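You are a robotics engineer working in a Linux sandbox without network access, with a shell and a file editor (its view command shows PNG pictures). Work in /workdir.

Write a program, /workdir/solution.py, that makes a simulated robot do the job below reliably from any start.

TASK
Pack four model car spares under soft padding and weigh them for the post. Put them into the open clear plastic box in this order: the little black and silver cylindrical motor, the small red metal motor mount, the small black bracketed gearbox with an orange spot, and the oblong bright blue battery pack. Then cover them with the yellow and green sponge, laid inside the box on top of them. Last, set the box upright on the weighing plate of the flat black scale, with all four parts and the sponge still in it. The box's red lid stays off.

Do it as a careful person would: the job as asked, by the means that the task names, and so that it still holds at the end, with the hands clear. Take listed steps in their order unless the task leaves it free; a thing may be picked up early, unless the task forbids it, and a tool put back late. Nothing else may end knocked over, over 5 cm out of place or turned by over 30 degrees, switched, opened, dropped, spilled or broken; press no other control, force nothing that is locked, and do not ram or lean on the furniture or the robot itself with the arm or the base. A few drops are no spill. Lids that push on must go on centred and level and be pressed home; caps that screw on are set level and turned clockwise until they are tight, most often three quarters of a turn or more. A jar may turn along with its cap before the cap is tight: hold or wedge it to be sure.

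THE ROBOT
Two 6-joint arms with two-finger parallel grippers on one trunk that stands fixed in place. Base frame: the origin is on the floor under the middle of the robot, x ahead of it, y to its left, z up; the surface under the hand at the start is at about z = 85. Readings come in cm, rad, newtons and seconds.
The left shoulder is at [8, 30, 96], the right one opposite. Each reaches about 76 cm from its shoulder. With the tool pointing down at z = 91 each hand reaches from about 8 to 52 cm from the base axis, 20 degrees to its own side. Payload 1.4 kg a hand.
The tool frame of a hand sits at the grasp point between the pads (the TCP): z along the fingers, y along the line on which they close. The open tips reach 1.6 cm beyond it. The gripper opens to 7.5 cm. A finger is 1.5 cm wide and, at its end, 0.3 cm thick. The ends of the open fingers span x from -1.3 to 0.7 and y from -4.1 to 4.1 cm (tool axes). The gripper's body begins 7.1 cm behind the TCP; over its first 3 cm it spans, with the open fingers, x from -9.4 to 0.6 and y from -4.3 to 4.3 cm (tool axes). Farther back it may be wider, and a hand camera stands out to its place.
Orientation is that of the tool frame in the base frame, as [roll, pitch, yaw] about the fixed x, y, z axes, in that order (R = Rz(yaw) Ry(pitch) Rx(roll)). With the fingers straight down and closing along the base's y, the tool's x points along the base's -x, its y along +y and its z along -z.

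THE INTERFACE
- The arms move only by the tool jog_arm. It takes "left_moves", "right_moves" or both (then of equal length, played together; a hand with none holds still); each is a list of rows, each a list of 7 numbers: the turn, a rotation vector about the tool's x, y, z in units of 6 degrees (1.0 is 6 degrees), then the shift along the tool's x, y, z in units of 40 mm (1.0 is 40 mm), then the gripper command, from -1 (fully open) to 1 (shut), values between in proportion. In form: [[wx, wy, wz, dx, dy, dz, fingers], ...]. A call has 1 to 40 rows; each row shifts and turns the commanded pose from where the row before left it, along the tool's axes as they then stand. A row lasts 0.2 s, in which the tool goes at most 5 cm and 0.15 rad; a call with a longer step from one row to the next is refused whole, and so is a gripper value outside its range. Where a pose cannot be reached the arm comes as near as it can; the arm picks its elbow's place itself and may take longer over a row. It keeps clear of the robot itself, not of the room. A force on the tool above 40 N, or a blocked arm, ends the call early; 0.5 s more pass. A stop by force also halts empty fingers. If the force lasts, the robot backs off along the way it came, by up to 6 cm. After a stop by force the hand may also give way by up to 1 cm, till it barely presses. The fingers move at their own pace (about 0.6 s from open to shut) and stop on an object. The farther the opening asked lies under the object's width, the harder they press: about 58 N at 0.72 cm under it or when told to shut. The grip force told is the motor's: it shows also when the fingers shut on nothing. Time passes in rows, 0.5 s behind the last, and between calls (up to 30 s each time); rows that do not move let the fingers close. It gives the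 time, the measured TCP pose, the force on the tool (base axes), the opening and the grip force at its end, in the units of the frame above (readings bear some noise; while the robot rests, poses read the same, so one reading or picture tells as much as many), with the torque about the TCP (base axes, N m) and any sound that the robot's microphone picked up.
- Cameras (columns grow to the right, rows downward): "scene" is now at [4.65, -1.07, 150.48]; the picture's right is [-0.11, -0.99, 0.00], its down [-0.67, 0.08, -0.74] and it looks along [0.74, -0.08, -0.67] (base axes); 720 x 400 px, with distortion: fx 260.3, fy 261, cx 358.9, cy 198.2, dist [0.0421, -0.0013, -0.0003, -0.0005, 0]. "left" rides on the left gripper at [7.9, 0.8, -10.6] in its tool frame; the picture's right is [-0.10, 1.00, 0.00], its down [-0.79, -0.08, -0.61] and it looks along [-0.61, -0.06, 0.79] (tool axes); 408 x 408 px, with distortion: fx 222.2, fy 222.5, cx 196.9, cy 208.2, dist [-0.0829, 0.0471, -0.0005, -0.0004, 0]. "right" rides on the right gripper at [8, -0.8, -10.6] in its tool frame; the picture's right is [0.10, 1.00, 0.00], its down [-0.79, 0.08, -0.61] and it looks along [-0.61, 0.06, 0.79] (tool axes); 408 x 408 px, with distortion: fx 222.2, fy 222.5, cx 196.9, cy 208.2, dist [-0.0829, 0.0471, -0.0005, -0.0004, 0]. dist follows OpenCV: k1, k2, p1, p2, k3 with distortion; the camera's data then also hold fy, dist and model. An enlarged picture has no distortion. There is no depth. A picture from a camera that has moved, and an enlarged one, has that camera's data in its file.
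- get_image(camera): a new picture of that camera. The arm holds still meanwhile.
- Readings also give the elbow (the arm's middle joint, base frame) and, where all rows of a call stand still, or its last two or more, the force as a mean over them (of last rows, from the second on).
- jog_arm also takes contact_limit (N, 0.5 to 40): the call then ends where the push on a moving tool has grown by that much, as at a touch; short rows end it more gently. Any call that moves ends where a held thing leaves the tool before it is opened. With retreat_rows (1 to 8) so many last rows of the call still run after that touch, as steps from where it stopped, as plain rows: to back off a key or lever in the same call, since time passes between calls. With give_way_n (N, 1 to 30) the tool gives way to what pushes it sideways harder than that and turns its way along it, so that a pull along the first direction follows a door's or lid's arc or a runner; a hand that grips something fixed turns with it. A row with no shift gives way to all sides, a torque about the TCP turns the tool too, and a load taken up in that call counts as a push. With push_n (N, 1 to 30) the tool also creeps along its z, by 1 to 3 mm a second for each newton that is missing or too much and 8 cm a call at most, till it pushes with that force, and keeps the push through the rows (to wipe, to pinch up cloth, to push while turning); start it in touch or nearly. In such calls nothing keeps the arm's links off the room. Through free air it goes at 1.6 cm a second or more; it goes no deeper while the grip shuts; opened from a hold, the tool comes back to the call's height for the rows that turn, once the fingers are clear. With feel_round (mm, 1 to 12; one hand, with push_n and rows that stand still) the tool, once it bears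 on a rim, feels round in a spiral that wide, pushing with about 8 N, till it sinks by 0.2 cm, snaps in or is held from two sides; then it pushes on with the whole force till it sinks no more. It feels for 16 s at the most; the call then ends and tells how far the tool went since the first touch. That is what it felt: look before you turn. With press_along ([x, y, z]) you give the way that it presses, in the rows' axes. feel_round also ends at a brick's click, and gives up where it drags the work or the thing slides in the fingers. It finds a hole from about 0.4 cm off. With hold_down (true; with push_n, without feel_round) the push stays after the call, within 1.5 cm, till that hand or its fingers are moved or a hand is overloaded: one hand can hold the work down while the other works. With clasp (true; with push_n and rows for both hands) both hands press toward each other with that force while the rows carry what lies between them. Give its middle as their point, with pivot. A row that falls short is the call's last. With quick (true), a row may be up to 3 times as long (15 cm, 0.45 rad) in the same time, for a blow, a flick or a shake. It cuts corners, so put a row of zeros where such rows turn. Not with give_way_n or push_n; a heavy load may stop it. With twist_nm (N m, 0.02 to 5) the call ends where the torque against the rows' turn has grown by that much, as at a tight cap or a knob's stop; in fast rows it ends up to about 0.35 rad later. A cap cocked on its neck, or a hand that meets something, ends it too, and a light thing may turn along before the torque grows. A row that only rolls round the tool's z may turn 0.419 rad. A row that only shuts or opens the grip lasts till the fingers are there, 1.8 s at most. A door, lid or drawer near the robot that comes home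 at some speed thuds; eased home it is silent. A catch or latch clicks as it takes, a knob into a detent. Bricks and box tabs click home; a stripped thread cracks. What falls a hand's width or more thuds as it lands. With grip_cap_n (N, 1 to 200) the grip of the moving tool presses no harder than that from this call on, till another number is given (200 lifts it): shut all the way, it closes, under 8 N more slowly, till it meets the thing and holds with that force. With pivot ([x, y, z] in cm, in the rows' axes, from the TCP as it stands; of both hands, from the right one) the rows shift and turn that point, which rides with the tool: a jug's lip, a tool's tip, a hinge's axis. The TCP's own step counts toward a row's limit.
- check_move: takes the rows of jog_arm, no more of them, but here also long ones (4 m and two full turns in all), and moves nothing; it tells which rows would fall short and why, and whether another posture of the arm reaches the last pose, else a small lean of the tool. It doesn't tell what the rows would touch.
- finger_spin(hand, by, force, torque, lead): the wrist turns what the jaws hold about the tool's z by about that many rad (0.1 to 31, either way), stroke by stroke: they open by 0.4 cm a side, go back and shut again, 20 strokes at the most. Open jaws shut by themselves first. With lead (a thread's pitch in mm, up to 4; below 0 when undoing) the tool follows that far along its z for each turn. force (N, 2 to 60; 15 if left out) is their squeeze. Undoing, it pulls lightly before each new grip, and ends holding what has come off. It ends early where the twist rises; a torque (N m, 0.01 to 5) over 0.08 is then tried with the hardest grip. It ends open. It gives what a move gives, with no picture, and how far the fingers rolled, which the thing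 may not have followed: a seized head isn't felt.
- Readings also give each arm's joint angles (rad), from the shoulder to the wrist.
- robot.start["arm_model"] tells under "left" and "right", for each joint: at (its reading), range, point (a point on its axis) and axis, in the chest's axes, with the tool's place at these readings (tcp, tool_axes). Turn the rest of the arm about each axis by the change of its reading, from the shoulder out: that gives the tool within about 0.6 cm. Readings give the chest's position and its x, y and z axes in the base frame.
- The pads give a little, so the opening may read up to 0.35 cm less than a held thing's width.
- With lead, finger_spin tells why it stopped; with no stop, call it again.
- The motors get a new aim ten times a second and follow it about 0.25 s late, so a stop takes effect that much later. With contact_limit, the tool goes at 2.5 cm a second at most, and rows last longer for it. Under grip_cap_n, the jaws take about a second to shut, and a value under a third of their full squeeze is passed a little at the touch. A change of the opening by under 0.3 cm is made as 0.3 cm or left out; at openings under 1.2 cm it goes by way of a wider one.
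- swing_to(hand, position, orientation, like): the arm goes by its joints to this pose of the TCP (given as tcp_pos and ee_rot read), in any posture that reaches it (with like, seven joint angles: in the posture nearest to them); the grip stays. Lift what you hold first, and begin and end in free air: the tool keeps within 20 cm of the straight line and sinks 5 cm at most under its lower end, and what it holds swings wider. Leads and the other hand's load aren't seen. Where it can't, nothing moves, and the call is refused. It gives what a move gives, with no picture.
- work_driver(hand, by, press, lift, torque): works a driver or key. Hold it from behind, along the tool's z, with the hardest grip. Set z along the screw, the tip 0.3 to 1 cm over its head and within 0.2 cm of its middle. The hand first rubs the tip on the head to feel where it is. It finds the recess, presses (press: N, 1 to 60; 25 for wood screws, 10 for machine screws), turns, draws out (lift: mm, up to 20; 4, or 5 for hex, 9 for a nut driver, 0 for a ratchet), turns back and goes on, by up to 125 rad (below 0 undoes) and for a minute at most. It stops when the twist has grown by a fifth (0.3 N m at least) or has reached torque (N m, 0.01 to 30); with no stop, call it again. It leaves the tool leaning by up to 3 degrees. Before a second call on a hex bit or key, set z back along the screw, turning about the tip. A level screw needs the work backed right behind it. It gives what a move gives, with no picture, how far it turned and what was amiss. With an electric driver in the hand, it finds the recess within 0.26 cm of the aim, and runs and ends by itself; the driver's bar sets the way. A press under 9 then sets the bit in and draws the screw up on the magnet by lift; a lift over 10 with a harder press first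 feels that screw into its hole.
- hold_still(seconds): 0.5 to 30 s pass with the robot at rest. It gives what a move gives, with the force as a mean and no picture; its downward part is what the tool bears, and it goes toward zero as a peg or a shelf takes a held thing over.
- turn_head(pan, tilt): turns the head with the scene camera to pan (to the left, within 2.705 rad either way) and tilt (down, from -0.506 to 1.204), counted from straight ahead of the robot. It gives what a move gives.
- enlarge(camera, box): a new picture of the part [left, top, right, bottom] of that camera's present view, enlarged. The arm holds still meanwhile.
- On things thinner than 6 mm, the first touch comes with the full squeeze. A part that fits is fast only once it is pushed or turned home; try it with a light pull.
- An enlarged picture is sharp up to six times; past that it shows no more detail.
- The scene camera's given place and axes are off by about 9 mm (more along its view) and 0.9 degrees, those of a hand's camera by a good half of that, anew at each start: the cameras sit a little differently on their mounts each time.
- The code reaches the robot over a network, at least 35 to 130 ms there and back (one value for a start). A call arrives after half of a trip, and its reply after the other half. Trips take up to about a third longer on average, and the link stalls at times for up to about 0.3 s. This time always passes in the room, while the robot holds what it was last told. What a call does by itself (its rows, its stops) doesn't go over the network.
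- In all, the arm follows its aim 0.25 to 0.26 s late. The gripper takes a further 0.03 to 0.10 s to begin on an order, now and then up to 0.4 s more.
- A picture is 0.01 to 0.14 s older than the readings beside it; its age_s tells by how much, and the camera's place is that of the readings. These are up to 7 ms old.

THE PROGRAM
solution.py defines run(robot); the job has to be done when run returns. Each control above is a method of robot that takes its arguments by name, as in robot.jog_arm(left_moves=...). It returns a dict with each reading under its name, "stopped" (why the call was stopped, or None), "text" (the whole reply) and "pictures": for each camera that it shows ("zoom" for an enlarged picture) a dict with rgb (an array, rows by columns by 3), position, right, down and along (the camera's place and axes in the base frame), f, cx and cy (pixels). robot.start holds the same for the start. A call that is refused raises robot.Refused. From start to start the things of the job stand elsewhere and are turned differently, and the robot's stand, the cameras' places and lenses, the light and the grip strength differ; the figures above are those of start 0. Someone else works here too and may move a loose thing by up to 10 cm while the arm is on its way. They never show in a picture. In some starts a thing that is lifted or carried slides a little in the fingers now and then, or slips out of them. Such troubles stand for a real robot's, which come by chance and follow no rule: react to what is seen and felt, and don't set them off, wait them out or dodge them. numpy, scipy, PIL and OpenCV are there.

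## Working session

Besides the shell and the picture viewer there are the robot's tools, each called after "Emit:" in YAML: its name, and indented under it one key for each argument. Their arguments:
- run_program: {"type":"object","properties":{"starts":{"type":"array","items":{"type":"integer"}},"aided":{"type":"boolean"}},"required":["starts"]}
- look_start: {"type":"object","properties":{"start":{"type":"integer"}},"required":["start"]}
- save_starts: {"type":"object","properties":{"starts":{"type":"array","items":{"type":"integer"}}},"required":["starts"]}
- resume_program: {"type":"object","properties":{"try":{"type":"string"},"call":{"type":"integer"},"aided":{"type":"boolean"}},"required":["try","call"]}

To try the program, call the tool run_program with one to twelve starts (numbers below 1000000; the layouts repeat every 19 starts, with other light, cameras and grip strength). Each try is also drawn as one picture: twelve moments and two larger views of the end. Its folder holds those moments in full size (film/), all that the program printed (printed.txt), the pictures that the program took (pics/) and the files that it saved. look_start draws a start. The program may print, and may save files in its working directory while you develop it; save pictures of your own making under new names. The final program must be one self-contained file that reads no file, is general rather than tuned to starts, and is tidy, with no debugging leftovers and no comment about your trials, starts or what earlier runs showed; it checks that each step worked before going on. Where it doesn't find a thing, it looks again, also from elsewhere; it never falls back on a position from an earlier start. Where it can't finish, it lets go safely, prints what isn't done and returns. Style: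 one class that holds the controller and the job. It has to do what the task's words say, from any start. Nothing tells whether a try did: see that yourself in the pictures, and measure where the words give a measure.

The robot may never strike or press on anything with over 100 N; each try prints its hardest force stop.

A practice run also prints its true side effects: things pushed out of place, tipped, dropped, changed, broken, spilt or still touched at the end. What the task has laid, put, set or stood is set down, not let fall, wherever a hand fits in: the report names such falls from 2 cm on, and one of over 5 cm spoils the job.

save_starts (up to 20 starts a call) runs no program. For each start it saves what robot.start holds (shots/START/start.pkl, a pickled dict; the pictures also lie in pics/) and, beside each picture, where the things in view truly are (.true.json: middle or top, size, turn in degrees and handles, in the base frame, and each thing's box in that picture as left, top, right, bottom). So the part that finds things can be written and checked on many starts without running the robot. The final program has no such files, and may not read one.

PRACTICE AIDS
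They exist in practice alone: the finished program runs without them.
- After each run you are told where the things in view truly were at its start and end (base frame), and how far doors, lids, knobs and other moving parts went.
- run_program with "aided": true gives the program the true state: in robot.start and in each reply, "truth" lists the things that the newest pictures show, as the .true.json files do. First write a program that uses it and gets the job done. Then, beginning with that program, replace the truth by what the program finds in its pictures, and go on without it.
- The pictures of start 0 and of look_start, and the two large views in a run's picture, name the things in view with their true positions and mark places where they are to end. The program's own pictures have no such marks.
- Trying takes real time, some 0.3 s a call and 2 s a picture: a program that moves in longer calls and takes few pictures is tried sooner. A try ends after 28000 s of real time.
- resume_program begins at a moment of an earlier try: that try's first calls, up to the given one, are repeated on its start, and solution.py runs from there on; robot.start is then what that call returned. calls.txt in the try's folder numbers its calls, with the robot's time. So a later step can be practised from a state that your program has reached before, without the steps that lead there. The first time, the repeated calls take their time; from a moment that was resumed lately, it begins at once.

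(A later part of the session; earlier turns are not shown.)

```bash
cd /workdir/dev; cat p3_plan.py
```

```text
# --------------------------------------------------------------------------------------- the arms

SHOULDER = np.array([6.0, 30.0, 96.0])  # on the left arm's upright axis
SHOULDER_OUT, UPPER_ARM, FOREARM, WRIST_LINK, ELBOW_KINK = 2.0, 26.4, 25.22, 7.4, 0.24
WRIST_TO_TCP, FINGERTIP, CAMERA = np.array([[4.4, 0, 16.63], [0.05, 0, 1.4], [8.0, 0, -10.6]])
PITCH_LIMIT, ROLL_LIMIT, LEAST_BEND, MOST_BEND = 1.536, 2.06, 0.3, 2.8
BODY = np.array([[x, y, z] for x in (-9.4, -4.5, 0.6) for y in (-4.8, 0, 4.8) for z in (-7.1, -10.0)]
                + [[8.6 + 1.9 * np.cos(a), y, -11.4 + 1.9 * np.sin(a)] for a in rad([-30, 10, 50, 90]) for y in (-2, 2)]
                + [[x, y, z] for x in (1.2, 7.6) for y in (-3, 3) for z in (-15, -19)])


def tool_axes(poses):
    return Rotation.from_euler("ZYX", poses[..., 3:] * [1, -1, 1]).as_matrix() * [-1, 1, -1]


def tool_pose(position, axes):
    return np.r_[position, Rotation.from_matrix(axes * [-1, 1, -1]).as_euler("ZYX") * [1, -1, 1]]


def tool_points(poses, points):
    """Points of the tool's frame in the base frame, for each pose."""
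    return points @ np.swapaxes(tool_axes(poses), -1, -2) + poses[..., None, :3]


def wrist(hand, position, axes):
    """The wrist's place from the shoulder, its pitch from straight down, and its three joints' axes."""
    place, fingers = position - axes @ WRIST_TO_TCP - hand.shoulder, axes[..., 2]
    out = place * [1, 1, 0] / np.linalg.norm(place[..., :2], axis=-1, keepdims=True)
    pitch = np.arctan2((fingers * out).sum(-1), -fingers[..., 2])
    swing = out * np.cos(pitch)[..., None] + UP * np.sin(pitch)[..., None]
    return place, pitch, np.stack([np.cross(UP, out), swing, fingers], -1)


def skew(hand, position, axes):
    """The turn from the tool's axes as read to its true axes."""
    return turn(wrist(hand, position, axes)[2] @ hand.twist)


def as_read(hand, poses):
    """The position and axes that the arm reads when its tool truly has these poses."""
    position, true_axes = poses[..., :3] - hand.shift, tool_axes(poses)
    axes = true_axes
    for _ in range(3):
        axes = np.swapaxes(skew(hand, position, axes), -1, -2) @ true_axes
    return position, axes


def joint_room(hand, poses):
    """How far the joints stay from their limits at these poses; below zero they are out of reach."""
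    position, axes = as_read(hand, poses)
    place, pitch, joints = wrist(hand, position, axes)
    out = np.linalg.norm(place[..., :2], axis=-1) - SHOULDER_OUT - WRIST_LINK * np.sin(pitch)
    up = place[..., 2] + WRIST_LINK * np.cos(pitch)
    bend = np.arccos(np.clip((out ** 2 + up ** 2 - UPPER_ARM ** 2 - FOREARM ** 2) / (2 * UPPER_ARM * FOREARM), -1, 1))
    lift = np.arctan2(out, up) - np.arctan2(FOREARM * np.sin(bend), UPPER_ARM + FOREARM * np.cos(bend))
    roll = np.arccos(np.clip(-(axes[..., 0] * joints[..., 1]).sum(-1), -1, 1))
    return np.min([(bend - LEAST_BEND) / 3, MOST_BEND - bend, ROLL_LIMIT - roll,
                   PITCH_LIMIT - np.abs(np.pi - pitch - lift - bend - ELBOW_KINK)], axis=0)


def bearing(hand, point):
    return np.arctan2(point[..., 1] - hand.shoulder[1], point[..., 0] - hand.shoulder[0])


def route(hand, start, goal, fractions):
    """Poses on the way from start to goal, swinging round the arm's upright axis."""
    a, b = (np.r_[bearing(hand, p), np.linalg.norm((p[:3] - hand.shoulder)[:2]), p[2],
                  wrap(p[3] - bearing(hand, p)), p[4:]] for p in (start, goal))
    swing, out, z, heading, tilt, lean = (a + np.outer(fractions, b - a)).T
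    return np.c_[hand.shoulder[:2] + out[:, None] * np.c_[np.cos(swing), np.sin(swing)], z, heading + swing, tilt, lean]


def backed(poses, rise):
    """The poses drawn back by this height, between straight up and along the fingers."""
    fingers = tool_axes(poses)[..., 2]
    back = UP - 0.6 * fingers * [1, 1, 0]
    return np.concatenate([poses[..., :3] + rise * back, poses[..., 3:]], -1)


def shrugged(hand, pose, rise):
    """The pose after the shoulder alone has raised the tool by this much."""
    arm = pose[:3] - hand.shoulder
    spin = turn(np.cross(arm, UP) * rise / (arm[:2] ** 2).sum())
    return tool_pose(hand.shoulder + spin @ arm, spin @ tool_axes(pose))


def carried(poses, old, new):
    """Tool poses that keep their place on a thing as it goes from its old pose to a new one."""
    return np.concatenate([to_world(new, to_local(old, poses[..., :3])), poses[..., 3:] + [new.yaw - old.yaw, 0, 0]], -1)


# -------------------------------------------------------------------------------------- planning

SLOTS = {"motor": (-3.1, 1.3), "mount": (-3.1, -1.3), "gearbox": (-0.4, 0.0), "battery": (2.8, 0.0)}
HALF_SLOT = {"motor": (0.9, 1.1), "mount": (0.8, 0.9), "gearbox": (1.2, 1.2), "battery": (1.2, 1.9)}
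PICK_RISE = {"sponge": 7.8, "box": 4.0, **dict.fromkeys(PARTS, 7.8)}
PLACE_RISE = {"sponge": 5.5, "box": 1.8, **dict.fromkeys(PARTS, 7.4)}
NO_LOAD = np.zeros((0, 3))
SPONGE_BITE, SPONGE_LEVEL, WALL_BITE, SLACK = 1.6, 2.9, 2.4, 0.6
LIFT_RISE, DRAG_RISE, TRAVEL_Z, CLUTTER_HEIGHT, SLIP_MARGIN = 4.0, 3.5, 97.5, 10.0, 9.0
TIGHT_COST, WORST_COST = {"motor": 2.0, "mount": 3.8, "gearbox": 3.8, "battery": 5.0, "sponge": 5.5}, 14.0


def combinations(*choices):
    return (values.ravel() for values in np.meshgrid(*choices, indexing="ij"))


def beside(local, length, width, corner):
    """The signed distance of points from a rounded rectangle about the origin."""
    excess = np.abs(local[..., :2]) - [length / 2 - corner, width / 2 - corner]
    return np.linalg.norm(np.maximum(excess, 0), axis=-1) + np.minimum(excess.max(-1), 0) - corner


def look_up(clutter, layer, points):
    cells = np.moveaxis((points[..., 1::-1] - clutter.origin[::-1]) * clutter.per_cm, -1, 0)
    return map_coordinates(getattr(clutter, layer), cells, order=0, mode="nearest")


def distance(name, thing, points):
    """How far points are from a thing; the box counts as its walls."""
    if name == "clutter":
        aside, above = look_up(thing, "gaps", points), points[..., 2] - TABLE - CLUTTER_HEIGHT
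    else:
        local, (length, width, height) = to_local(thing, points), SHAPES[name].size
        aside, above = beside(local, length, width, RIM_CORNER if name == "box" else 0.3), local[..., 2] - height
        if name == "box":
            aside = np.abs(aside + WALL_THICKNESS / 2 - WALL_SLOPE * np.minimum(above, 0)) - WALL_THICKNESS / 2
    return np.hypot(np.maximum(aside, 0), np.maximum(above, 0)) + np.minimum(np.maximum(aside, above), 0)


def crowding(poses, opening, load, things, caution):
    """A cost for how near the hand and its load come to the table and the things at these poses."""
    fingers = finger_edges(opening, np.linspace(1.6, -6.5, 16)).reshape(-1, 3)
    points = tool_points(poses, np.vstack([BODY, fingers, load]))
    cost = np.maximum(1 - (points[:, :len(BODY), 2].min(1) - TABLE) / 1.2, 0) ** 2 * 3
    for name, thing in things.items():
        if name == "clutter" or np.linalg.norm(thing.at - poses[:, :3], axis=1).min() < 30:
            wanted, weight = {"box": (0.7, 1), "scale": (0.8, 1), "clutter": (1.2, 1)}.get(name, (0.5, 0.45))
            cost += weight * np.maximum(1 - distance(name, thing, points).min(1) / wanted / caution, 0) ** 2
    return 4 * cost


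def cheapest(hand, poses, costs, opening, load, things, rise, start=None):
    """The best of these poses to go down to, or to slide to from a start, counting reach and room; or None."""
    room = np.minimum(joint_room(hand, poses), joint_room(hand, backed(poses, rise)))
    costs = np.where(room > 0.02, costs + 10 * np.maximum(0.1 - room, 0), np.inf)
    order, best = np.argsort(costs), Record(cost=WORST_COST, pose=None)
    for first in range(0, len(order), 200):
        batch = order[first:first + 200]
        batch = batch[costs[batch] < best.cost]
        if not len(batch):
            break
        if start is None:
            ways = [crowding(backed(poses[batch], part * rise), opening, load, things, 1) for part in (0, 0.6)]
        else:
            ways = [2 * crowding(start + part * (poses[batch] - start), opening, load, things, 2.5)
                    for part in np.linspace(0.2, 1, 5)]
        totals = costs[batch] + np.max(ways, axis=0)
        if totals.min() < best.cost:
            best = Record(cost=totals.min(), pose=poses[batch[totals.argmin()]])
    return None if best.pose is None else best


def poses_at(spots, angles, anchor, lowest):
    """Poses with these angles that put a tool point over the spots, and the lowest of some others level with them."""
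    axes = tool_axes(np.c_[spots, angles])
    return np.c_[spots[:, :2] - (axes @ anchor)[:, :2], spots[:, 2] - (axes[:, 2] @ lowest.T).min(1), angles]


def fingertips(opening):
    return finger_edges(opening, np.array([1.0, 1.6])).reshape(-1, 3)


def grasps(name, thing, tilt):
    """Ways to take hold of a thing at this tilt, as sets of poses with their costs, width and opening."""
    origin = Record(at=np.zeros(3), yaw=0.0)
    if name == "box":
        length, width, height = SHAPES[name].size
        walls = [(side, length / 2, 0) for side in (0, 180)] + list(product((90, 270), [width / 2], (0, -2.5, 2.5, -5, 5)))
        for (side, out, along), flip in product(walls, (-90, 90)):
            spot = np.array([[out - WALL_THICKNESS / 2 - WALL_SLOPE, along, height - WALL_BITE]])
            axes = turn([0, WALL_SLOPE, 0]) @ tool_axes(np.array([0, 0, 0, rad(flip), tilt, 0]))
            anchor = FINGERTIP - [0.3, 0, 1.0]
            pose = poses_at(spot, tool_pose(UP, axes)[None, 3:], anchor, fingertips(0))
            yield Record(poses=carried(pose, origin, changed(thing, yaw=thing.yaw + rad(side))),
                         costs=np.array([0.15 * along ** 2]), width=WALL_THICKNESS, opening=2.4)
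        return
    sponge = name == "sponge"
    for (direction, width, cost), along in product(SHAPES[name].grips, (0, -1.5, 1.5) if sponge else (0,)):
        flip, askew, lean = combinations((0, 180), (0,) if sponge else (0, -12, 12, -24, 24), (0, -6, 6))
        opening = min(width + 2.2, FULL_OPENING)
        level = SHAPES[name].size[2] - SPONGE_BITE - 0.04 * np.abs(lean) if sponge else np.full(len(lean), 0.15)
        spots = np.c_[np.full(len(lean), along), 0 * lean, level]
        angles = np.c_[rad(direction + 90 + flip + askew), np.full(len(flip), tilt), rad(lean)]
        yield Record(poses=carried(poses_at(spots, angles, FINGERTIP, fingertips(opening)), origin, thing),
                     costs=cost + 0.5 * abs(along) + (askew / 15) ** 2 + np.abs(lean) / 3, width=width, opening=opening)


def load_of(name, thing, pose, width):
    """What the hand holds after it has gripped the thing at this pose."""
    lattice = np.array(list(product(np.linspace(-0.5, 0.5, 5), (-0.5, 0, 0.5), (0, 1)))) * SHAPES[name].size
    corners = to_world(thing, SHAPES[name].pieces[0][::2] if name == "box" else lattice)
    corners = (corners - pose[:3]) @ tool_axes(pose)
    if name != "box":
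        corners[:, 1] -= corners[:, 1].mean()
    return Record(name=name, corners=corners, width=width, yaw=thing.yaw - pose[3], slant=pose[4:], source=pose)


def release_opening(load):
    return 2.0 if load.name == "box" else load.width + (0.2 if load.name == "sponge" else SLACK)


def slot(name, packed):
    """The free place in the box that is nearest to the part's own, and that the sponge can cover with the others."""
    spots = np.c_[tuple(combinations(np.arange(-3.9, 4, 0.1), (-1.3, 0, 1.3)))]
    costs = np.linalg.norm(spots - SLOTS[name], axis=1)
    for key, part in packed.items():
        apart = np.abs(spots - part.at[:2])
        overlap = (np.add(HALF_SLOT[name], HALF_SLOT[key]) - apart).min(1)
        costs += 8 * np.maximum(overlap, 0) + 4 * np.maximum(apart[:, 0] - 7.0, 0)
    return spots[costs.argmin()]


def set_down(hand, load, things, packed):
    """The best pose for setting the load down where it belongs, or None. Packed parts are in the box's frame."""
    name, base = load.name, things["scale" if load.name == "box" else "box"]
    others = {key: thing for key, thing in things.items() if key != name}
    if name == "box":
        u, v, yaw, tilt, lean = combinations(*[np.arange(-1.5, 1.6, 0.5)] * 2, np.arange(0, 360, 10), (0,), (0,))
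        spots = np.c_[u + PLATE_OFFSET, v, np.full(len(u), SHAPES["scale"].size[2])]
        costs = u ** 2 + v ** 2 + np.abs(wrap(base.yaw + rad(yaw) - things["box"].yaw)) + 0.5 * np.abs(np.sin(2 * rad(yaw)))
        del others["scale"]
    elif name == "sponge":
        ends = np.array([to_world(part, piece)[:, 0] for key, part in packed.items()
                         for piece in [prism(SHAPES[key].size[0] / 2, SHAPES[key].size[1] / 2, 0)]])
        u, yaw, tilt, lean = combinations((0, -0.5, 0.5), (0, 180), (0, -5, 5, -10, 10), (0, -5, 5))
        spots = np.c_[u + np.clip((ends.min() + ends.max()) / 2, -2, 2), 0 * u, np.full(len(u), SPONGE_LEVEL)]
        costs = 2 * np.abs(u) + (tilt / 7) ** 2 + (lean / 5) ** 2
    else:
        u, v, yaw, tilt, lean = combinations(*[np.arange(-1.6, 1.7, 0.4)] * 2, np.arange(0, 360, 10),
                                             (0, -7, 7, -14, 14), (0, -6, 6, -12, 12))
        spots = np.c_[u, v, 0 * u] + [*slot(name, packed), BOX_FLOOR + 0.15]
        costs = u ** 2 + v ** 2 + (tilt / 15) ** 2 + (lean / 15) ** 2
        yaw = yaw + np.degrees(load.yaw)
    angles = np.c_[base.yaw + rad(yaw) - load.yaw, load.slant + rad(np.c_[tilt, lean])]
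    ahead = np.abs(wrap(angles[:, 0] - bearing(hand, base.at))) < ROLL_LIMIT
    opening = release_opening(load)
    poses = poses_at(to_world(base, spots[ahead]), angles[ahead], load.corners.mean(0),
                     np.vstack([load.corners, fingertips(opening)]))
    if name in PARTS:  # beside the other parts, with its whole underside; on top of them only as a last resort
        neighbours = {key: placed(base, part) for key, part in packed.items()}
        beneath = np.vstack([load.corners, 2 * load.corners[::2] - load.corners[1::2]])
        best = cheapest(hand, poses, costs[ahead], opening, beneath, {**others, **neighbours}, PLACE_RISE[name])
        if best:
            return best
        costs += 10
    return cheapest(hand, poses, costs[ahead], opening, load.corners, others, PLACE_RISE[name])


def overhang(things, points, margin):
    """A cost for how far each set of points comes within this margin of the table's edge."""
    return np.maximum(margin - look_up(things["clutter"], "margins", points).min(-1), 0) ** 2


def lift_off(hand, load, things):
    """The pose to lift a load to: low, and so far from the table's edge that it stays on the table if it slips."""
    if load.name != "box":
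        x, y = combinations(*[np.arange(-8, 8.1, 1.0)] * 2)
        poses = load.source + np.c_[x, y, np.full(len(x), LIFT_RISE), np.zeros((len(x), 3))]
        costs = np.hypot(x, y) / 4 + overhang(things, poses[:, None, :3], SLIP_MARGIN) / 8
        others = {key: thing for key, thing in things.items() if key != load.name}
        best = cheapest(hand, poses, costs, load.width, load.corners, others, 0, backed(load.source, 1.0))
        if best:
            return best.pose
    return backed(load.source, PICK_RISE[load.name])


def set_nearer(yaw, hand, load, things, packed):
    """The best pose for standing the box on the table at about this yaw, well within reach; or None."""
    x, y, spin = combinations(np.arange(34, 58, 1.5), np.arange(-18, 19, 1.5), rad([0, -10, 10]))
    spots, others = np.c_[x, y, np.full(len(x), TABLE)], {key: things[key] for key in things if key != "box"}
    angles = np.c_[yaw + spin - load.yaw, np.tile(load.slant, (len(x), 1))]
    poses = poses_at(spots, angles, load.corners.mean(0), load.corners)
    costs = np.hypot(x - 40, y) / 3 + np.abs(spin) + 2 * overhang(things, tool_points(poses, load.corners), 2.0)
    for part in set(PARTS) & set(things):
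        local = Rotation.from_rotvec(np.outer(yaw + spin, -UP)).apply(things[part].at - spots)
        costs += np.maximum(4.5 - beside(local, *SHAPES["box"].size[:2], RIM_CORNER), 0) ** 2
    return cheapest(hand, poses, costs, release_opening(load), load.corners, others, PICK_RISE["box"])


def grasp_options(hands, name, things, packed):
    """The good ways of gripping a thing where it lies, best first."""
    others = {key: thing for key, thing in things.items() if key != name}
    if "sponge" in packed:
        others["sponge"] = placed(things["box"], packed["sponge"])
    options = []
    for hand, tilt in product(hands, rad(np.arange(-30, 61, 5))):
        for grasp in grasps(name, things[name], tilt):
            pick = cheapest(hand, grasp.poses, grasp.costs + 3 * (tilt - rad(25)) ** 2, grasp.opening, NO_LOAD,
                            others, PICK_RISE[name])
            if pick:
                options.append(changed(pick, hand=hand, width=grasp.width, opening=grasp.opening))
    return sorted(options, key=lambda option: option.cost)


def plan_transfer(hands, name, things, packed, destination=set_down):
    """The best hand and grasp for taking a thing to its place, or None."""
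    best, tried = None, 0
    for option in grasp_options(hands, name, things, packed):
        if best and (option.cost > best.cost or name in PARTS and tried > 5):
            break
        place = destination(option.hand, load_of(name, things[name], option.pose, option.width), things, packed)
        tried += 1
        if place and (best is None or option.cost + place.cost < best.cost):
            best = changed(option, cost=option.cost + place.cost, place=place)
    return best


def plan_fetch(hands, things, packed, plan_next):
    """How to stand the box elsewhere so that the plan for the next step turns out best, or None.

    The effort is shared among the parts that are still to be packed."""
    box, plans, shares = things["box"], [], max(len(PARTS) - len(packed), 1)
    for spin in rad([0, -30, 30, -60, 60, -90, 90]):
        destination = partial(set_nearer, box.yaw + spin)
        plan = plan_transfer(hands, "box", things, packed, destination)
        if plan:
            grip, release = (Record(at=pose[:3], yaw=pose[3]) for pose in (plan.pose, plan.place.pose))
            following = plan_next({**things, "box": placed(release, inside_box(grip, box))})
            if following:
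                effort = 1 + plan.cost / 3 + abs(spin) / 2
                plans.append(changed(plan, cost=effort / shares + following.cost, destination=destination))
    return min(plans, key=lambda plan: plan.cost, default=None)


def shortfall(hand, name, thing, shifts):
    """By how much the thing, moved by each of these shifts, still lies too far off for an easy grip."""
    toward = bearing(hand, thing.at)
    grips = [pose for grasp in grasps(name, thing, rad(35)) for pose in grasp.poses[grasp.costs < 0.1]]
    room = [np.max([joint_room(hand, grip + shifts + step) for grip in grips], 0)
            for step in np.outer(np.arange(0, 18, 1.5), [-np.cos(toward), -np.sin(toward), 0, 0, 0, 0])]
    return 1.5 * (np.cumsum(np.array(room) > 0.05, 0) == 0).sum(0)


def press_angles(toward, rolls):
    """Angles of a hand that points down and away from its shoulder, with their costs."""
    swing, pitch, roll = combinations(rad(np.arange(-40, 41, 10)), rad(np.arange(15, 66, 2.5)), rad(rolls))
    axes = tool_axes(np.c_[np.zeros((len(roll), 3)), toward + swing, pitch, 0 * roll]) @ turn(np.outer(roll, UP))
    return np.array([tool_pose(UP, each)[3:] for each in axes]), swing ** 2 + pitch + np.abs(roll) / 3


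def plan_drag(hands, name, things):
    """How to press the fingertips on a thing and slide it toward where it can be gripped, or None.

    Two fingertips side by side can turn the thing too; the shut and rolled hand reaches farther.
    A thing rolls over if it is pressed nearer to its leading edge than it is high."""
    thing, (length, width, height) = things[name], SHAPES[name].size
    others = {key: other for key, other in things.items() if key != name}
    hand = min(hands, key=lambda hand: np.linalg.norm(thing.at - hand.shoulder))
    shifts = np.c_[tuple(combinations(*[np.arange(-13.5, 14, 1.5)] * 2, *[[0]] * 4))]
    shifts = shifts[np.linalg.norm(shifts, axis=1) > 2]
    lengths = np.linalg.norm(shifts, axis=1)
    pulls, plans = height * shifts[:, :3] / lengths[:, None], []
    for opening, rolls, spins in [(0.3, [-90, -60, 0, 60, 90], [0])] + [(2.8, [0], np.arange(-60, 61, 15))] * (name == "sponge"):
        angles, awkward = press_angles(bearing(hand, thing.at), rolls)
        goals = [changed(thing, yaw=thing.yaw + spin) for spin in rad(spins)]
        usual = np.concatenate([lengths / 8 + abs(goal.yaw - thing.yaw) + shortfall(hand, name, goal, shifts) / 2
                                for goal in goals])
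        for u, v in product(np.linspace(-0.3, 0.3, 5), np.linspace(-0.25, 0.25, 5)):
            spot = np.array([u * length, v * width, height - 0.3])
            poses = poses_at(np.tile(to_world(thing, spot), (len(angles), 1)), angles, FINGERTIP, fingertips(opening))
            start = cheapest(hand, poses, awkward + (3 * u) ** 2, opening, NO_LOAD, others, DRAG_RISE)
            if start:
                load = load_of(name, thing, start.pose, width).corners
                ends = np.vstack([carried(start.pose, thing, goal) + shifts for goal in goals])
                leads = np.array([beside(spot + pulls @ turn(goal.yaw * UP), length, width, 0.3) for goal in goals])
                rolling = np.maximum(np.maximum(leads, leads[len(goals) // 2]).ravel() + height / 4, 0) ** 2
                end = cheapest(hand, ends, usual + 8 * rolling + 2 * overhang(things, tool_points(ends, load), 1.8),
                               opening, load, others, DRAG_RISE, start.pose)
                if end:
                    plans.append(changed(start, cost=start.cost + end.cost, hand=hand, opening=opening, end=end.pose))
    return min(plans, key=lambda plan: plan.cost, default=None)


def sight_angles(points):
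    """How far ahead of the tool's axis and how far aside the hand's camera sees points of the tool's frame."""
    x, y, z = np.moveaxis(points - CAMERA, -1, 0)
    return np.arctan2(-x, z), np.abs(np.arctan2(y, np.hypot(x, z)))


def hidden(hand, poses, points, things):
    """For each pose, the share of these points that the hand's camera would miss or see only through the box."""
    ahead, aside = sight_angles((points - poses[:, None, :3]) @ tool_axes(poses))
    missed = (ahead < rad(2)) | (ahead > rad(55)) | (aside > rad(33))
    if hand.load:
        load_ahead, load_aside = sight_angles(hand.load.corners)
        missed |= (ahead > load_ahead.min() - rad(4)) & (aside < load_aside.max() + rad(2))
    middle = points.mean(0)
    if "box" in things and beside(to_local(things["box"], middle), *SHAPES["box"].size[:2], RIM_CORNER) > -1:
        rays = middle + np.linspace(0.1, 0.7, 25)[:, None] * (tool_points(poses, CAMERA[None]) - middle)
        missed |= distance("box", things["box"], rays).min(1, keepdims=True) < 0.8
    return missed.mean(1)


def viewpoint(hand, points, things, near=None):
    """The best pose for looking at these points and at the table round them; the near one, if that will do."""
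    middle = points.mean(0)
    heading, tilt, ahead, aside = combinations(rad(np.arange(-100, 101, 10)), rad([0, 10, 20, 30, 35]),
                                               rad([5, 15, 25, 35]), (0, -4, 4, -8, 8))
    poses = np.c_[np.tile([*middle[:2], TRAVEL_Z + 1], (len(tilt), 1)), heading + bearing(hand, middle), tilt, 0 * tilt]
    camera = tool_points(poses, CAMERA[None])[:, 0] - middle
    offsets = np.c_[camera[:, 2] * np.tan(tilt + ahead), aside, 0 * tilt]
    poses[:, :2] -= (camera + Rotation.from_rotvec(np.outer(poses[:, 3], UP)).apply(offsets))[:, :2]
    costs = 3 * (tilt + ahead - rad(35)) ** 2 + np.abs(ahead - rad(20)) + np.abs(aside) / 20
    if near is not None:
        costs = np.r_[costs + 1.2 + np.abs(wrap(poses[:, 3] - near[3])), 12 * max(near[4] - rad(35), 0)]
        poses = np.vstack([poses, near])
    costs += 5 * hidden(hand, poses, points, things) + 100 * (joint_room(hand, poses) < 0.015)
    if hand.load:
        costs += overhang(things, poses[:, None, :3], SLIP_MARGIN - 3) / 10
    return Record(cost=costs.min(), pose=poses[costs.argmin()], hand=hand)
```

```bash
cd /workdir/dev; sed -n 1,290p p4_job.py
```

```text
# ------------------------------------------------------------------------------------ the packer

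CHART_LOW, CHART_HIGH = np.array([28.0, -58.0]), np.array([92.0, 50.0])
WORK_MIDDLE = np.array([55.0, -2.0, TABLE])
CHART_TILES = [[x, y, TABLE] for x, y in ((46, 20), (68, 22), (46, -24), (68, -26), (56, -2))]
SEARCH_PLACES = [[x, y, TABLE] for x, y in ((50, 16), (52, -22), (64, 20), (66, -18), (44, 34), (60, 0))]
PRESS_DEPTH, TRIES = 2.0, 10
READING_DOUBT, POSTURE_DOUBT = np.array([0.08] * 3 + [1.0] * 3), np.array([0.006] * 3 + [0.5, 0.5, 0.2])
STILL_SCORE = {"box": 0.33, "sponge": 0.5, **dict.fromkeys(PARTS, 0.33)}
SHINE_WEIGHT = {"motor": 2.0, "gearbox": -2.0}
GRIP_FORCE = {"sponge": 8.0, "box": 200.0, **dict.fromkeys(PARTS, 25.0)}


def raised(pose, rise):
    return pose + [0, 0, rise, 0, 0, 0]


def mounted(view, pose):
    """A view given in the tool's frame, in the base frame."""
    axes = tool_axes(pose)
    return changed(view, eye=pose[:3] + axes @ view.eye, axes=axes @ view.axes)


class Packer:
    """Moves the arms, keeps track of the things, and does the job step by step."""

    def __init__(self, robot):
        self.robot, self.state = robot, dict(robot.start)
        self.hands = [Record(name=name, side=side, shoulder=SHOULDER * [1, side, 1], shift=np.zeros(3),
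                             twist=np.zeros(3), lens=np.zeros(3), opening=FULL_OPENING, load=None)
                      for name, side in SIDES.items()]
        self.head, self.head_fix, self.chart, self.table = None, np.zeros(6), None, None
        self.things, self.packed, self.missed = {}, {}, {}

    # ---- moving

    def call(self, control, **arguments):
        reply = getattr(self.robot, control)(**arguments)
        self.state.update(reply)
        return reply

    def reading(self, hand):
        return (np.array(self.state[hand.name + "_tcp_pos"], float),
                Rotation.from_euler("xyz", self.state[hand.name + "_ee_rot"]).as_matrix())

    def pose(self, hand):
        """Where the tool truly is, as far as its camera has shown."""
        position, axes = self.reading(hand)
        return tool_pose(position + hand.shift, skew(hand, position, axes) @ axes)

    def jog(self, hand, steps, **limits):
        """Plays rows of six numbers with the hand's opening, and tells whether they ran to their end."""
        rows = [[*map(float, step), 1 - 2 * hand.opening / FULL_OPENING] for step in steps]
        return all(not self.call("jog_arm", **{hand.name + "_moves": rows[first:first + 40]}, **limits)["stopped"]
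                   for first in range(0, len(rows), 40))

    def move(self, hand, goal, pace=3.0, **limits):
        """Goes to a pose at about this many cm a row, easing in and out."""
        start = self.pose(hand)
        way = route(hand, start, goal, np.linspace(0, 1, 9))
        turns = Rotation.from_matrix(tool_axes(way))
        length = np.maximum(np.linalg.norm(np.diff(way[:, :3], axis=0), axis=1),
                            34 * (turns[:-1].inv() * turns[1:]).magnitude()).max() * 8
        times = np.linspace(0, 1, int(length / pace) + 2)
        position, axes = as_read(hand, route(hand, start, goal, times - 0.07 * np.sin(2 * np.pi * times)))
        turns = Rotation.from_matrix(axes)
        steps = np.c_[(turns[:-1].inv() * turns[1:]).as_rotvec() / rad(6),
                      turns[:-1].inv().apply(np.diff(position, axis=0)) / 4]
        return self.jog(hand, steps, **limits)

    def miss(self, hand, goal):
        """How far the tool is from a pose, in cm; a tenth of a rad counts as half a cm."""
        error = self.pose(hand) - goal
        return max(np.linalg.norm(error[:3]), 5 * np.abs(wrap(error[3:])).max())

    def settle_at(self, hand, goal, tolerance, pace=1.0, **limits):
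        """Moves to a pose and makes up for what the soft joints fall short by."""
        for _ in range(3):
            if not self.move(hand, goal, pace, **limits):
                return False
            if self.miss(hand, goal) < tolerance:
                break
        return True

    def shrug(self, hand):
        """Raises the tool a little by the shoulder alone: it lags, and the wrist would dip the fingers meanwhile."""
        start = self.pose(hand)
        for _ in range(3):
            self.move(hand, shrugged(hand, self.pose(hand), 2.0), 1.0)
            if self.pose(hand)[2] > start[2] + 0.3:
                break

    def withdraw(self, hand, goal, pace):
        self.shrug(hand)
        self.settle_at(hand, goal, 0.8, pace)

    def above(self, hand, pose, z):
        """The pose raised to this height, tilted and drawn in as far as the arm needs for that."""
        inward, tilt = combinations(np.arange(0, 25, 0.5), rad([0, 5, -5, 10, -10]))
        poses = np.tile(raised(pose, max(z - pose[2], 0)), (len(tilt), 1))
        poses[:, :2] -= np.outer(inward, [np.cos(bearing(hand, pose)), np.sin(bearing(hand, pose))])
        poses[:, 4] += tilt
        return poses[np.argmin(inward + 12 * np.abs(tilt) + 100 * (joint_room(hand, poses) < 0.03))]

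    def travel(self, hand, goal, z=TRAVEL_Z, pace=3.0):
        """Goes to a pose by way of a height that clears the things on the table."""
        for pose in (self.above(hand, self.pose(hand), z), self.above(hand, goal, z), goal):
            if self.miss(hand, pose) > 0.6 and not self.move(hand, pose, pace):
                return False
        return True

    def park(self, hand):
        """Takes the hand out to its side, clear of the table and of the head's view."""
        hand.opening = FULL_OPENING
        self.travel(hand, np.array([22, hand.side * 55, 101, hand.side * rad(57), rad(10), 0]))

    def set_fingers(self, hand, opening, **limits):
        hand.opening = opening
        self.jog(hand, np.zeros((4, 6)), **limits)

    def width(self, hand):
        return self.state[hand.name + "_grip_width"]

    # ---- seeing

    def zoom(self, point, half):
        """The head's enlarged view round a point; half is half its height in the camera's own pixels."""
        half = np.array([1.8 * half, half])
        size = np.array(self.head.seen.shape[::-1])
        middle = np.clip(project(nudged(self.head, self.head_fix, self.head.eye), np.array(point)), half, size - half)
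        reply = self.robot.enlarge(camera="scene", box=[int(v) for v in np.r_[middle - half, middle + half]])
        return nudged(make_view(reply["pictures"]["zoom"]), self.head_fix, self.head.eye)

    def hand_view(self, hand):
        """A new picture of the hand's camera, in the tool's frame, without the fingers and their load."""
        view = make_view(self.robot.get_image(camera=hand.name)["pictures"][hand.name])
        position, axes = self.reading(hand)
        view = changed(view, eye=axes.T @ (view.eye - position) + hand.lens, axes=axes.T @ view.axes)
        edges = finger_edges(self.width(hand), np.array(FINGER_Z))
        pieces = [finger[:, k:k + 2].reshape(-1, 3) for finger in edges for k in range(len(FINGER_Z) - 1)]
        if hand.load and hand.load.name != "box":
            pieces.append(hand.load.corners)
        return changed(view, seen=(~grown(paint(view, pieces), 4)).astype(np.float32))

    def look(self, hand):
        """Corrects the hand's pose by the table's grain, and gives its camera's view."""
        view, pose = self.hand_view(hand), self.pose(hand)
        match = register(self.chart, mounted(view, pose), pose[:3], POSTURE_DOUBT, 14)
        if match and np.linalg.norm(hand.shift + match.nudge[3:]) < 2.5:
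            self.correct(hand, self.reading(hand), turn(match.nudge[:3]) @ tool_axes(pose), pose[:3] + match.nudge[3:])
        return mounted(view, self.pose(hand))

    @staticmethod
    def correct(hand, reading, true_axes, true_position):
        position, axes = reading
        hand.shift = true_position - position
        hand.twist = np.linalg.solve(wrist(hand, position, axes)[2], Rotation.from_matrix(true_axes @ axes.T).as_rotvec())

    def make_chart(self, tiles):
        self.chart = stitch(tiles, CHART_LOW, CHART_HIGH, GRAIN_PER_CM)
        self.chart.pattern = grain(self.chart, self.chart.grid)[0]
        self.table = read_colours(self.chart).table

    def vantages(self, hand):
        """Poses from which the hand sees much bare table, best first and well apart."""
        swing, out = combinations(rad(np.arange(-55, 56, 5)), np.arange(38, 57, 3))
        spots = hand.shoulder[:2] + out[:, None] * np.c_[np.cos(swing), np.sin(swing)]
        poses = np.c_[spots, np.full(len(out), TRAVEL_Z), swing, rad(np.clip(1.8 * (out - 36), 5, 35)), 0 * out]
        bare = blur(bare_table(self.chart), 5 * GRAIN_PER_CM)
        scores = sample(self.chart, bare, np.insert(spots, 2, TABLE, axis=1)[None])[0] - 0.004 * out
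        free = (joint_room(hand, poses) > 0.03) & (distance("clutter", self.things["clutter"], poses[:, :3] * [1, 1, 0]) > 5)
        chosen = []
        for pose in poses[free][np.argsort(-scores[free])]:
            if all(np.linalg.norm(pose[:2] - other[:2]) > 12 for other in chosen):
                chosen.append(pose)
        return chosen

    def calibrate(self, hand):
        """Finds the hand camera's place on the hand, and matches two of its views with the chart."""
        sightings = []
        for pose in self.vantages(hand)[:5]:
            self.travel(hand, pose)
            view, reading = self.hand_view(hand), self.reading(hand)
            shift = camera_shift([view])
            hand.lens = hand.lens + shift
            view = mounted(changed(view, eye=view.eye + shift), tool_pose(*reading))
            match = register(self.chart, view, reading[0], READING_DOUBT, 30)
            if match:
                sightings.append(changed(match, view=view, tcp=reading[0], hand=hand, reading=reading))
            if len(sightings) == 2:
                break
        self.park(hand)
        if not sightings:
            raise RuntimeError(f"the {hand.name} hand's camera does not recognise the table")
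        return sightings

    def set_up(self):
        """Clears the head's view, charts the table, and brings the three cameras into agreement."""
        for hand in self.hands:
            self.park(hand)
        self.call("turn_head", pan=0.0, tilt=0.9)
        self.head = make_view(self.robot.get_image(camera="scene")["pictures"]["scene"])
        tiles = [self.zoom(point, 50) for point in CHART_TILES] + [self.zoom(WORK_MIDDLE, 100)]
        self.make_chart(tiles)
        self.things = self.recognise(tiles, {}, None)
        sightings = [sighting for hand in self.hands for sighting in self.calibrate(hand)]
        self.head_fix, *nudges = head_nudge(self.head, sightings)
        for sighting, nudge in zip(sightings, nudges):
            position, axes = sighting.reading
            self.correct(sighting.hand, sighting.reading, turn(nudge[:3]) @ axes, position + nudge[3:])
        self.make_chart([nudged(tile, self.head_fix, self.head.eye) for tile in tiles])
        self.survey()

    def find_box(self, views):
        """The box on the table or on the scale, or None; its x axis keeps its direction from look to look."""
        old = self.things.get("box", Record(at=WORK_MIDDLE, yaw=rad(-90)))
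        box = fit_box(views, old.at, 1.5, old.yaw + rad([-4, 0, 4]))
        if box.score < 0.6:
            box = fit_box(views, WORK_MIDDLE, 32, old.yaw + rad(np.arange(-88, 91, 4)))
        if box.score < 0.4:
            return None
        on_scale = "scale" in self.things and distance("scale", self.things["scale"], box.at * [1, 1, 0]) < 0
        level, height = TABLE + on_scale * SHAPES["scale"].size[2], SHAPES["box"].size[2]
        near = cast(views[0].eye, box.at + height * UP - views[0].eye, level + height) - height * UP
        return fit_box(views, near, 1.0, box.yaw + rad([-2, 0, 2]))

    def recognise(self, views, things, close_view):
        """Adds to the known things those that these views show on the table, and maps what else is there."""
        view, things = read_colours(stitch(views, CHART_LOW, CHART_HIGH, 8), self.table), dict(things)
        for name, find in (("box", lambda visible: self.find_box(views)),
                           ("scale", lambda visible: find_scale(view, visible, self.things.get("scale"))),
                           ("sponge", lambda visible: find_sponge(view, visible))):
            if name not in things and name not in self.packed:
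                thing = find(view.known & ~covered(view, things))
                things.update({name: thing} if thing else {})
        visible = view.known & (~(covered(view, things) | shaded(view, things)) | view.blue | view.vivid)
        spots = [spot for spot in spot_parts(view, visible)
                 if "box" not in things or beside(to_local(things["box"], spot.at), 15, 8, RIM_CORNER) > 0]
        if close_view:
            wanted = [name for name in PARTS if name not in things and name not in self.packed]
            things.update(self.name_parts(spots, wanted, things, close_view))
        for spot in spots:
            visible &= np.linalg.norm(view.grid - spot.at, axis=-1) > 3
        return {"clutter": clutter_map(view, visible), **things}

    def survey(self, known=()):
        """Finds what lies on the table in the head's view, besides the known things."""
        self.things = self.recognise([self.zoom(WORK_MIDDLE, 100)], known, lambda spot: self.zoom(spot.at, 25))

    def search(self, name):
        """Looks again with the head, then with the hands' cameras, first where the box hides the table."""
        self.survey(self.things)
        places = np.array(SEARCH_PLACES, float)
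        if "box" in self.things:
            over_rim = to_world(self.things["box"], [[along, 0, 11] for along in (-5, 5)])
            places = np.vstack([cast(self.head.eye, over_rim - self.head.eye, TABLE), places])
        for place in places:
            if name in self.things:
                return
            patch = place + prism(3, 3, 0, 2)[:20]
            best = min((viewpoint(hand, patch, self.things) for hand in self.hands), key=lambda option: option.cost)
            if best.cost < WORST_COST:
                self.travel(best.hand, best.pose)
                view = self.look(best.hand)
                view.seen *= paint(view, [place + prism(14, 14, 0, 14)])
                self.things = self.recognise([view], self.things, lambda spot: view)
                self.park(best.hand)
        if name not in self.things:
            raise RuntimeError(f"the {name} is not to be seen")

    def name_parts(self, spots, wanted, things, close_view):
        """Tells by close views which of the small things is which of the wanted parts."""
        fits = {}
        for index, spot in enumerate(spots):
            names = [name for name in spot.names if name in wanted]
            known = [name for name in names if name in self.things and np.linalg.norm(self.things[name].at - spot.at) < 0.8]
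            if known and known[0] != wanted[0]:
                fits[index, known[0]] = self.things[known[0]]
            elif names:
                views, yaws = [close_view(spot)], rad(np.arange(0, 360, 10))
                fits.update({(index, name): fit_small(views, self.table, things, name, spot.at, yaws) for name in names})
        merits = np.zeros((len(spots), len(wanted)))
        for (index, name), fit in fits.items():
            if fit.score > 0.4:
                merits[index, wanted.index(name)] = 2 + fit.score + SHINE_WEIGHT.get(name, 0) * (fit.shine - 0.15)
        return {wanted[column]: fits[index, wanted[column]]
                for index, column in zip(*linear_sum_assignment(merits, maximize=True)) if merits[index, column]}

    def is_placed(self, name, laid=None):
        """Tells whether the head sees the thing where it belongs, and notes what is packed.
```

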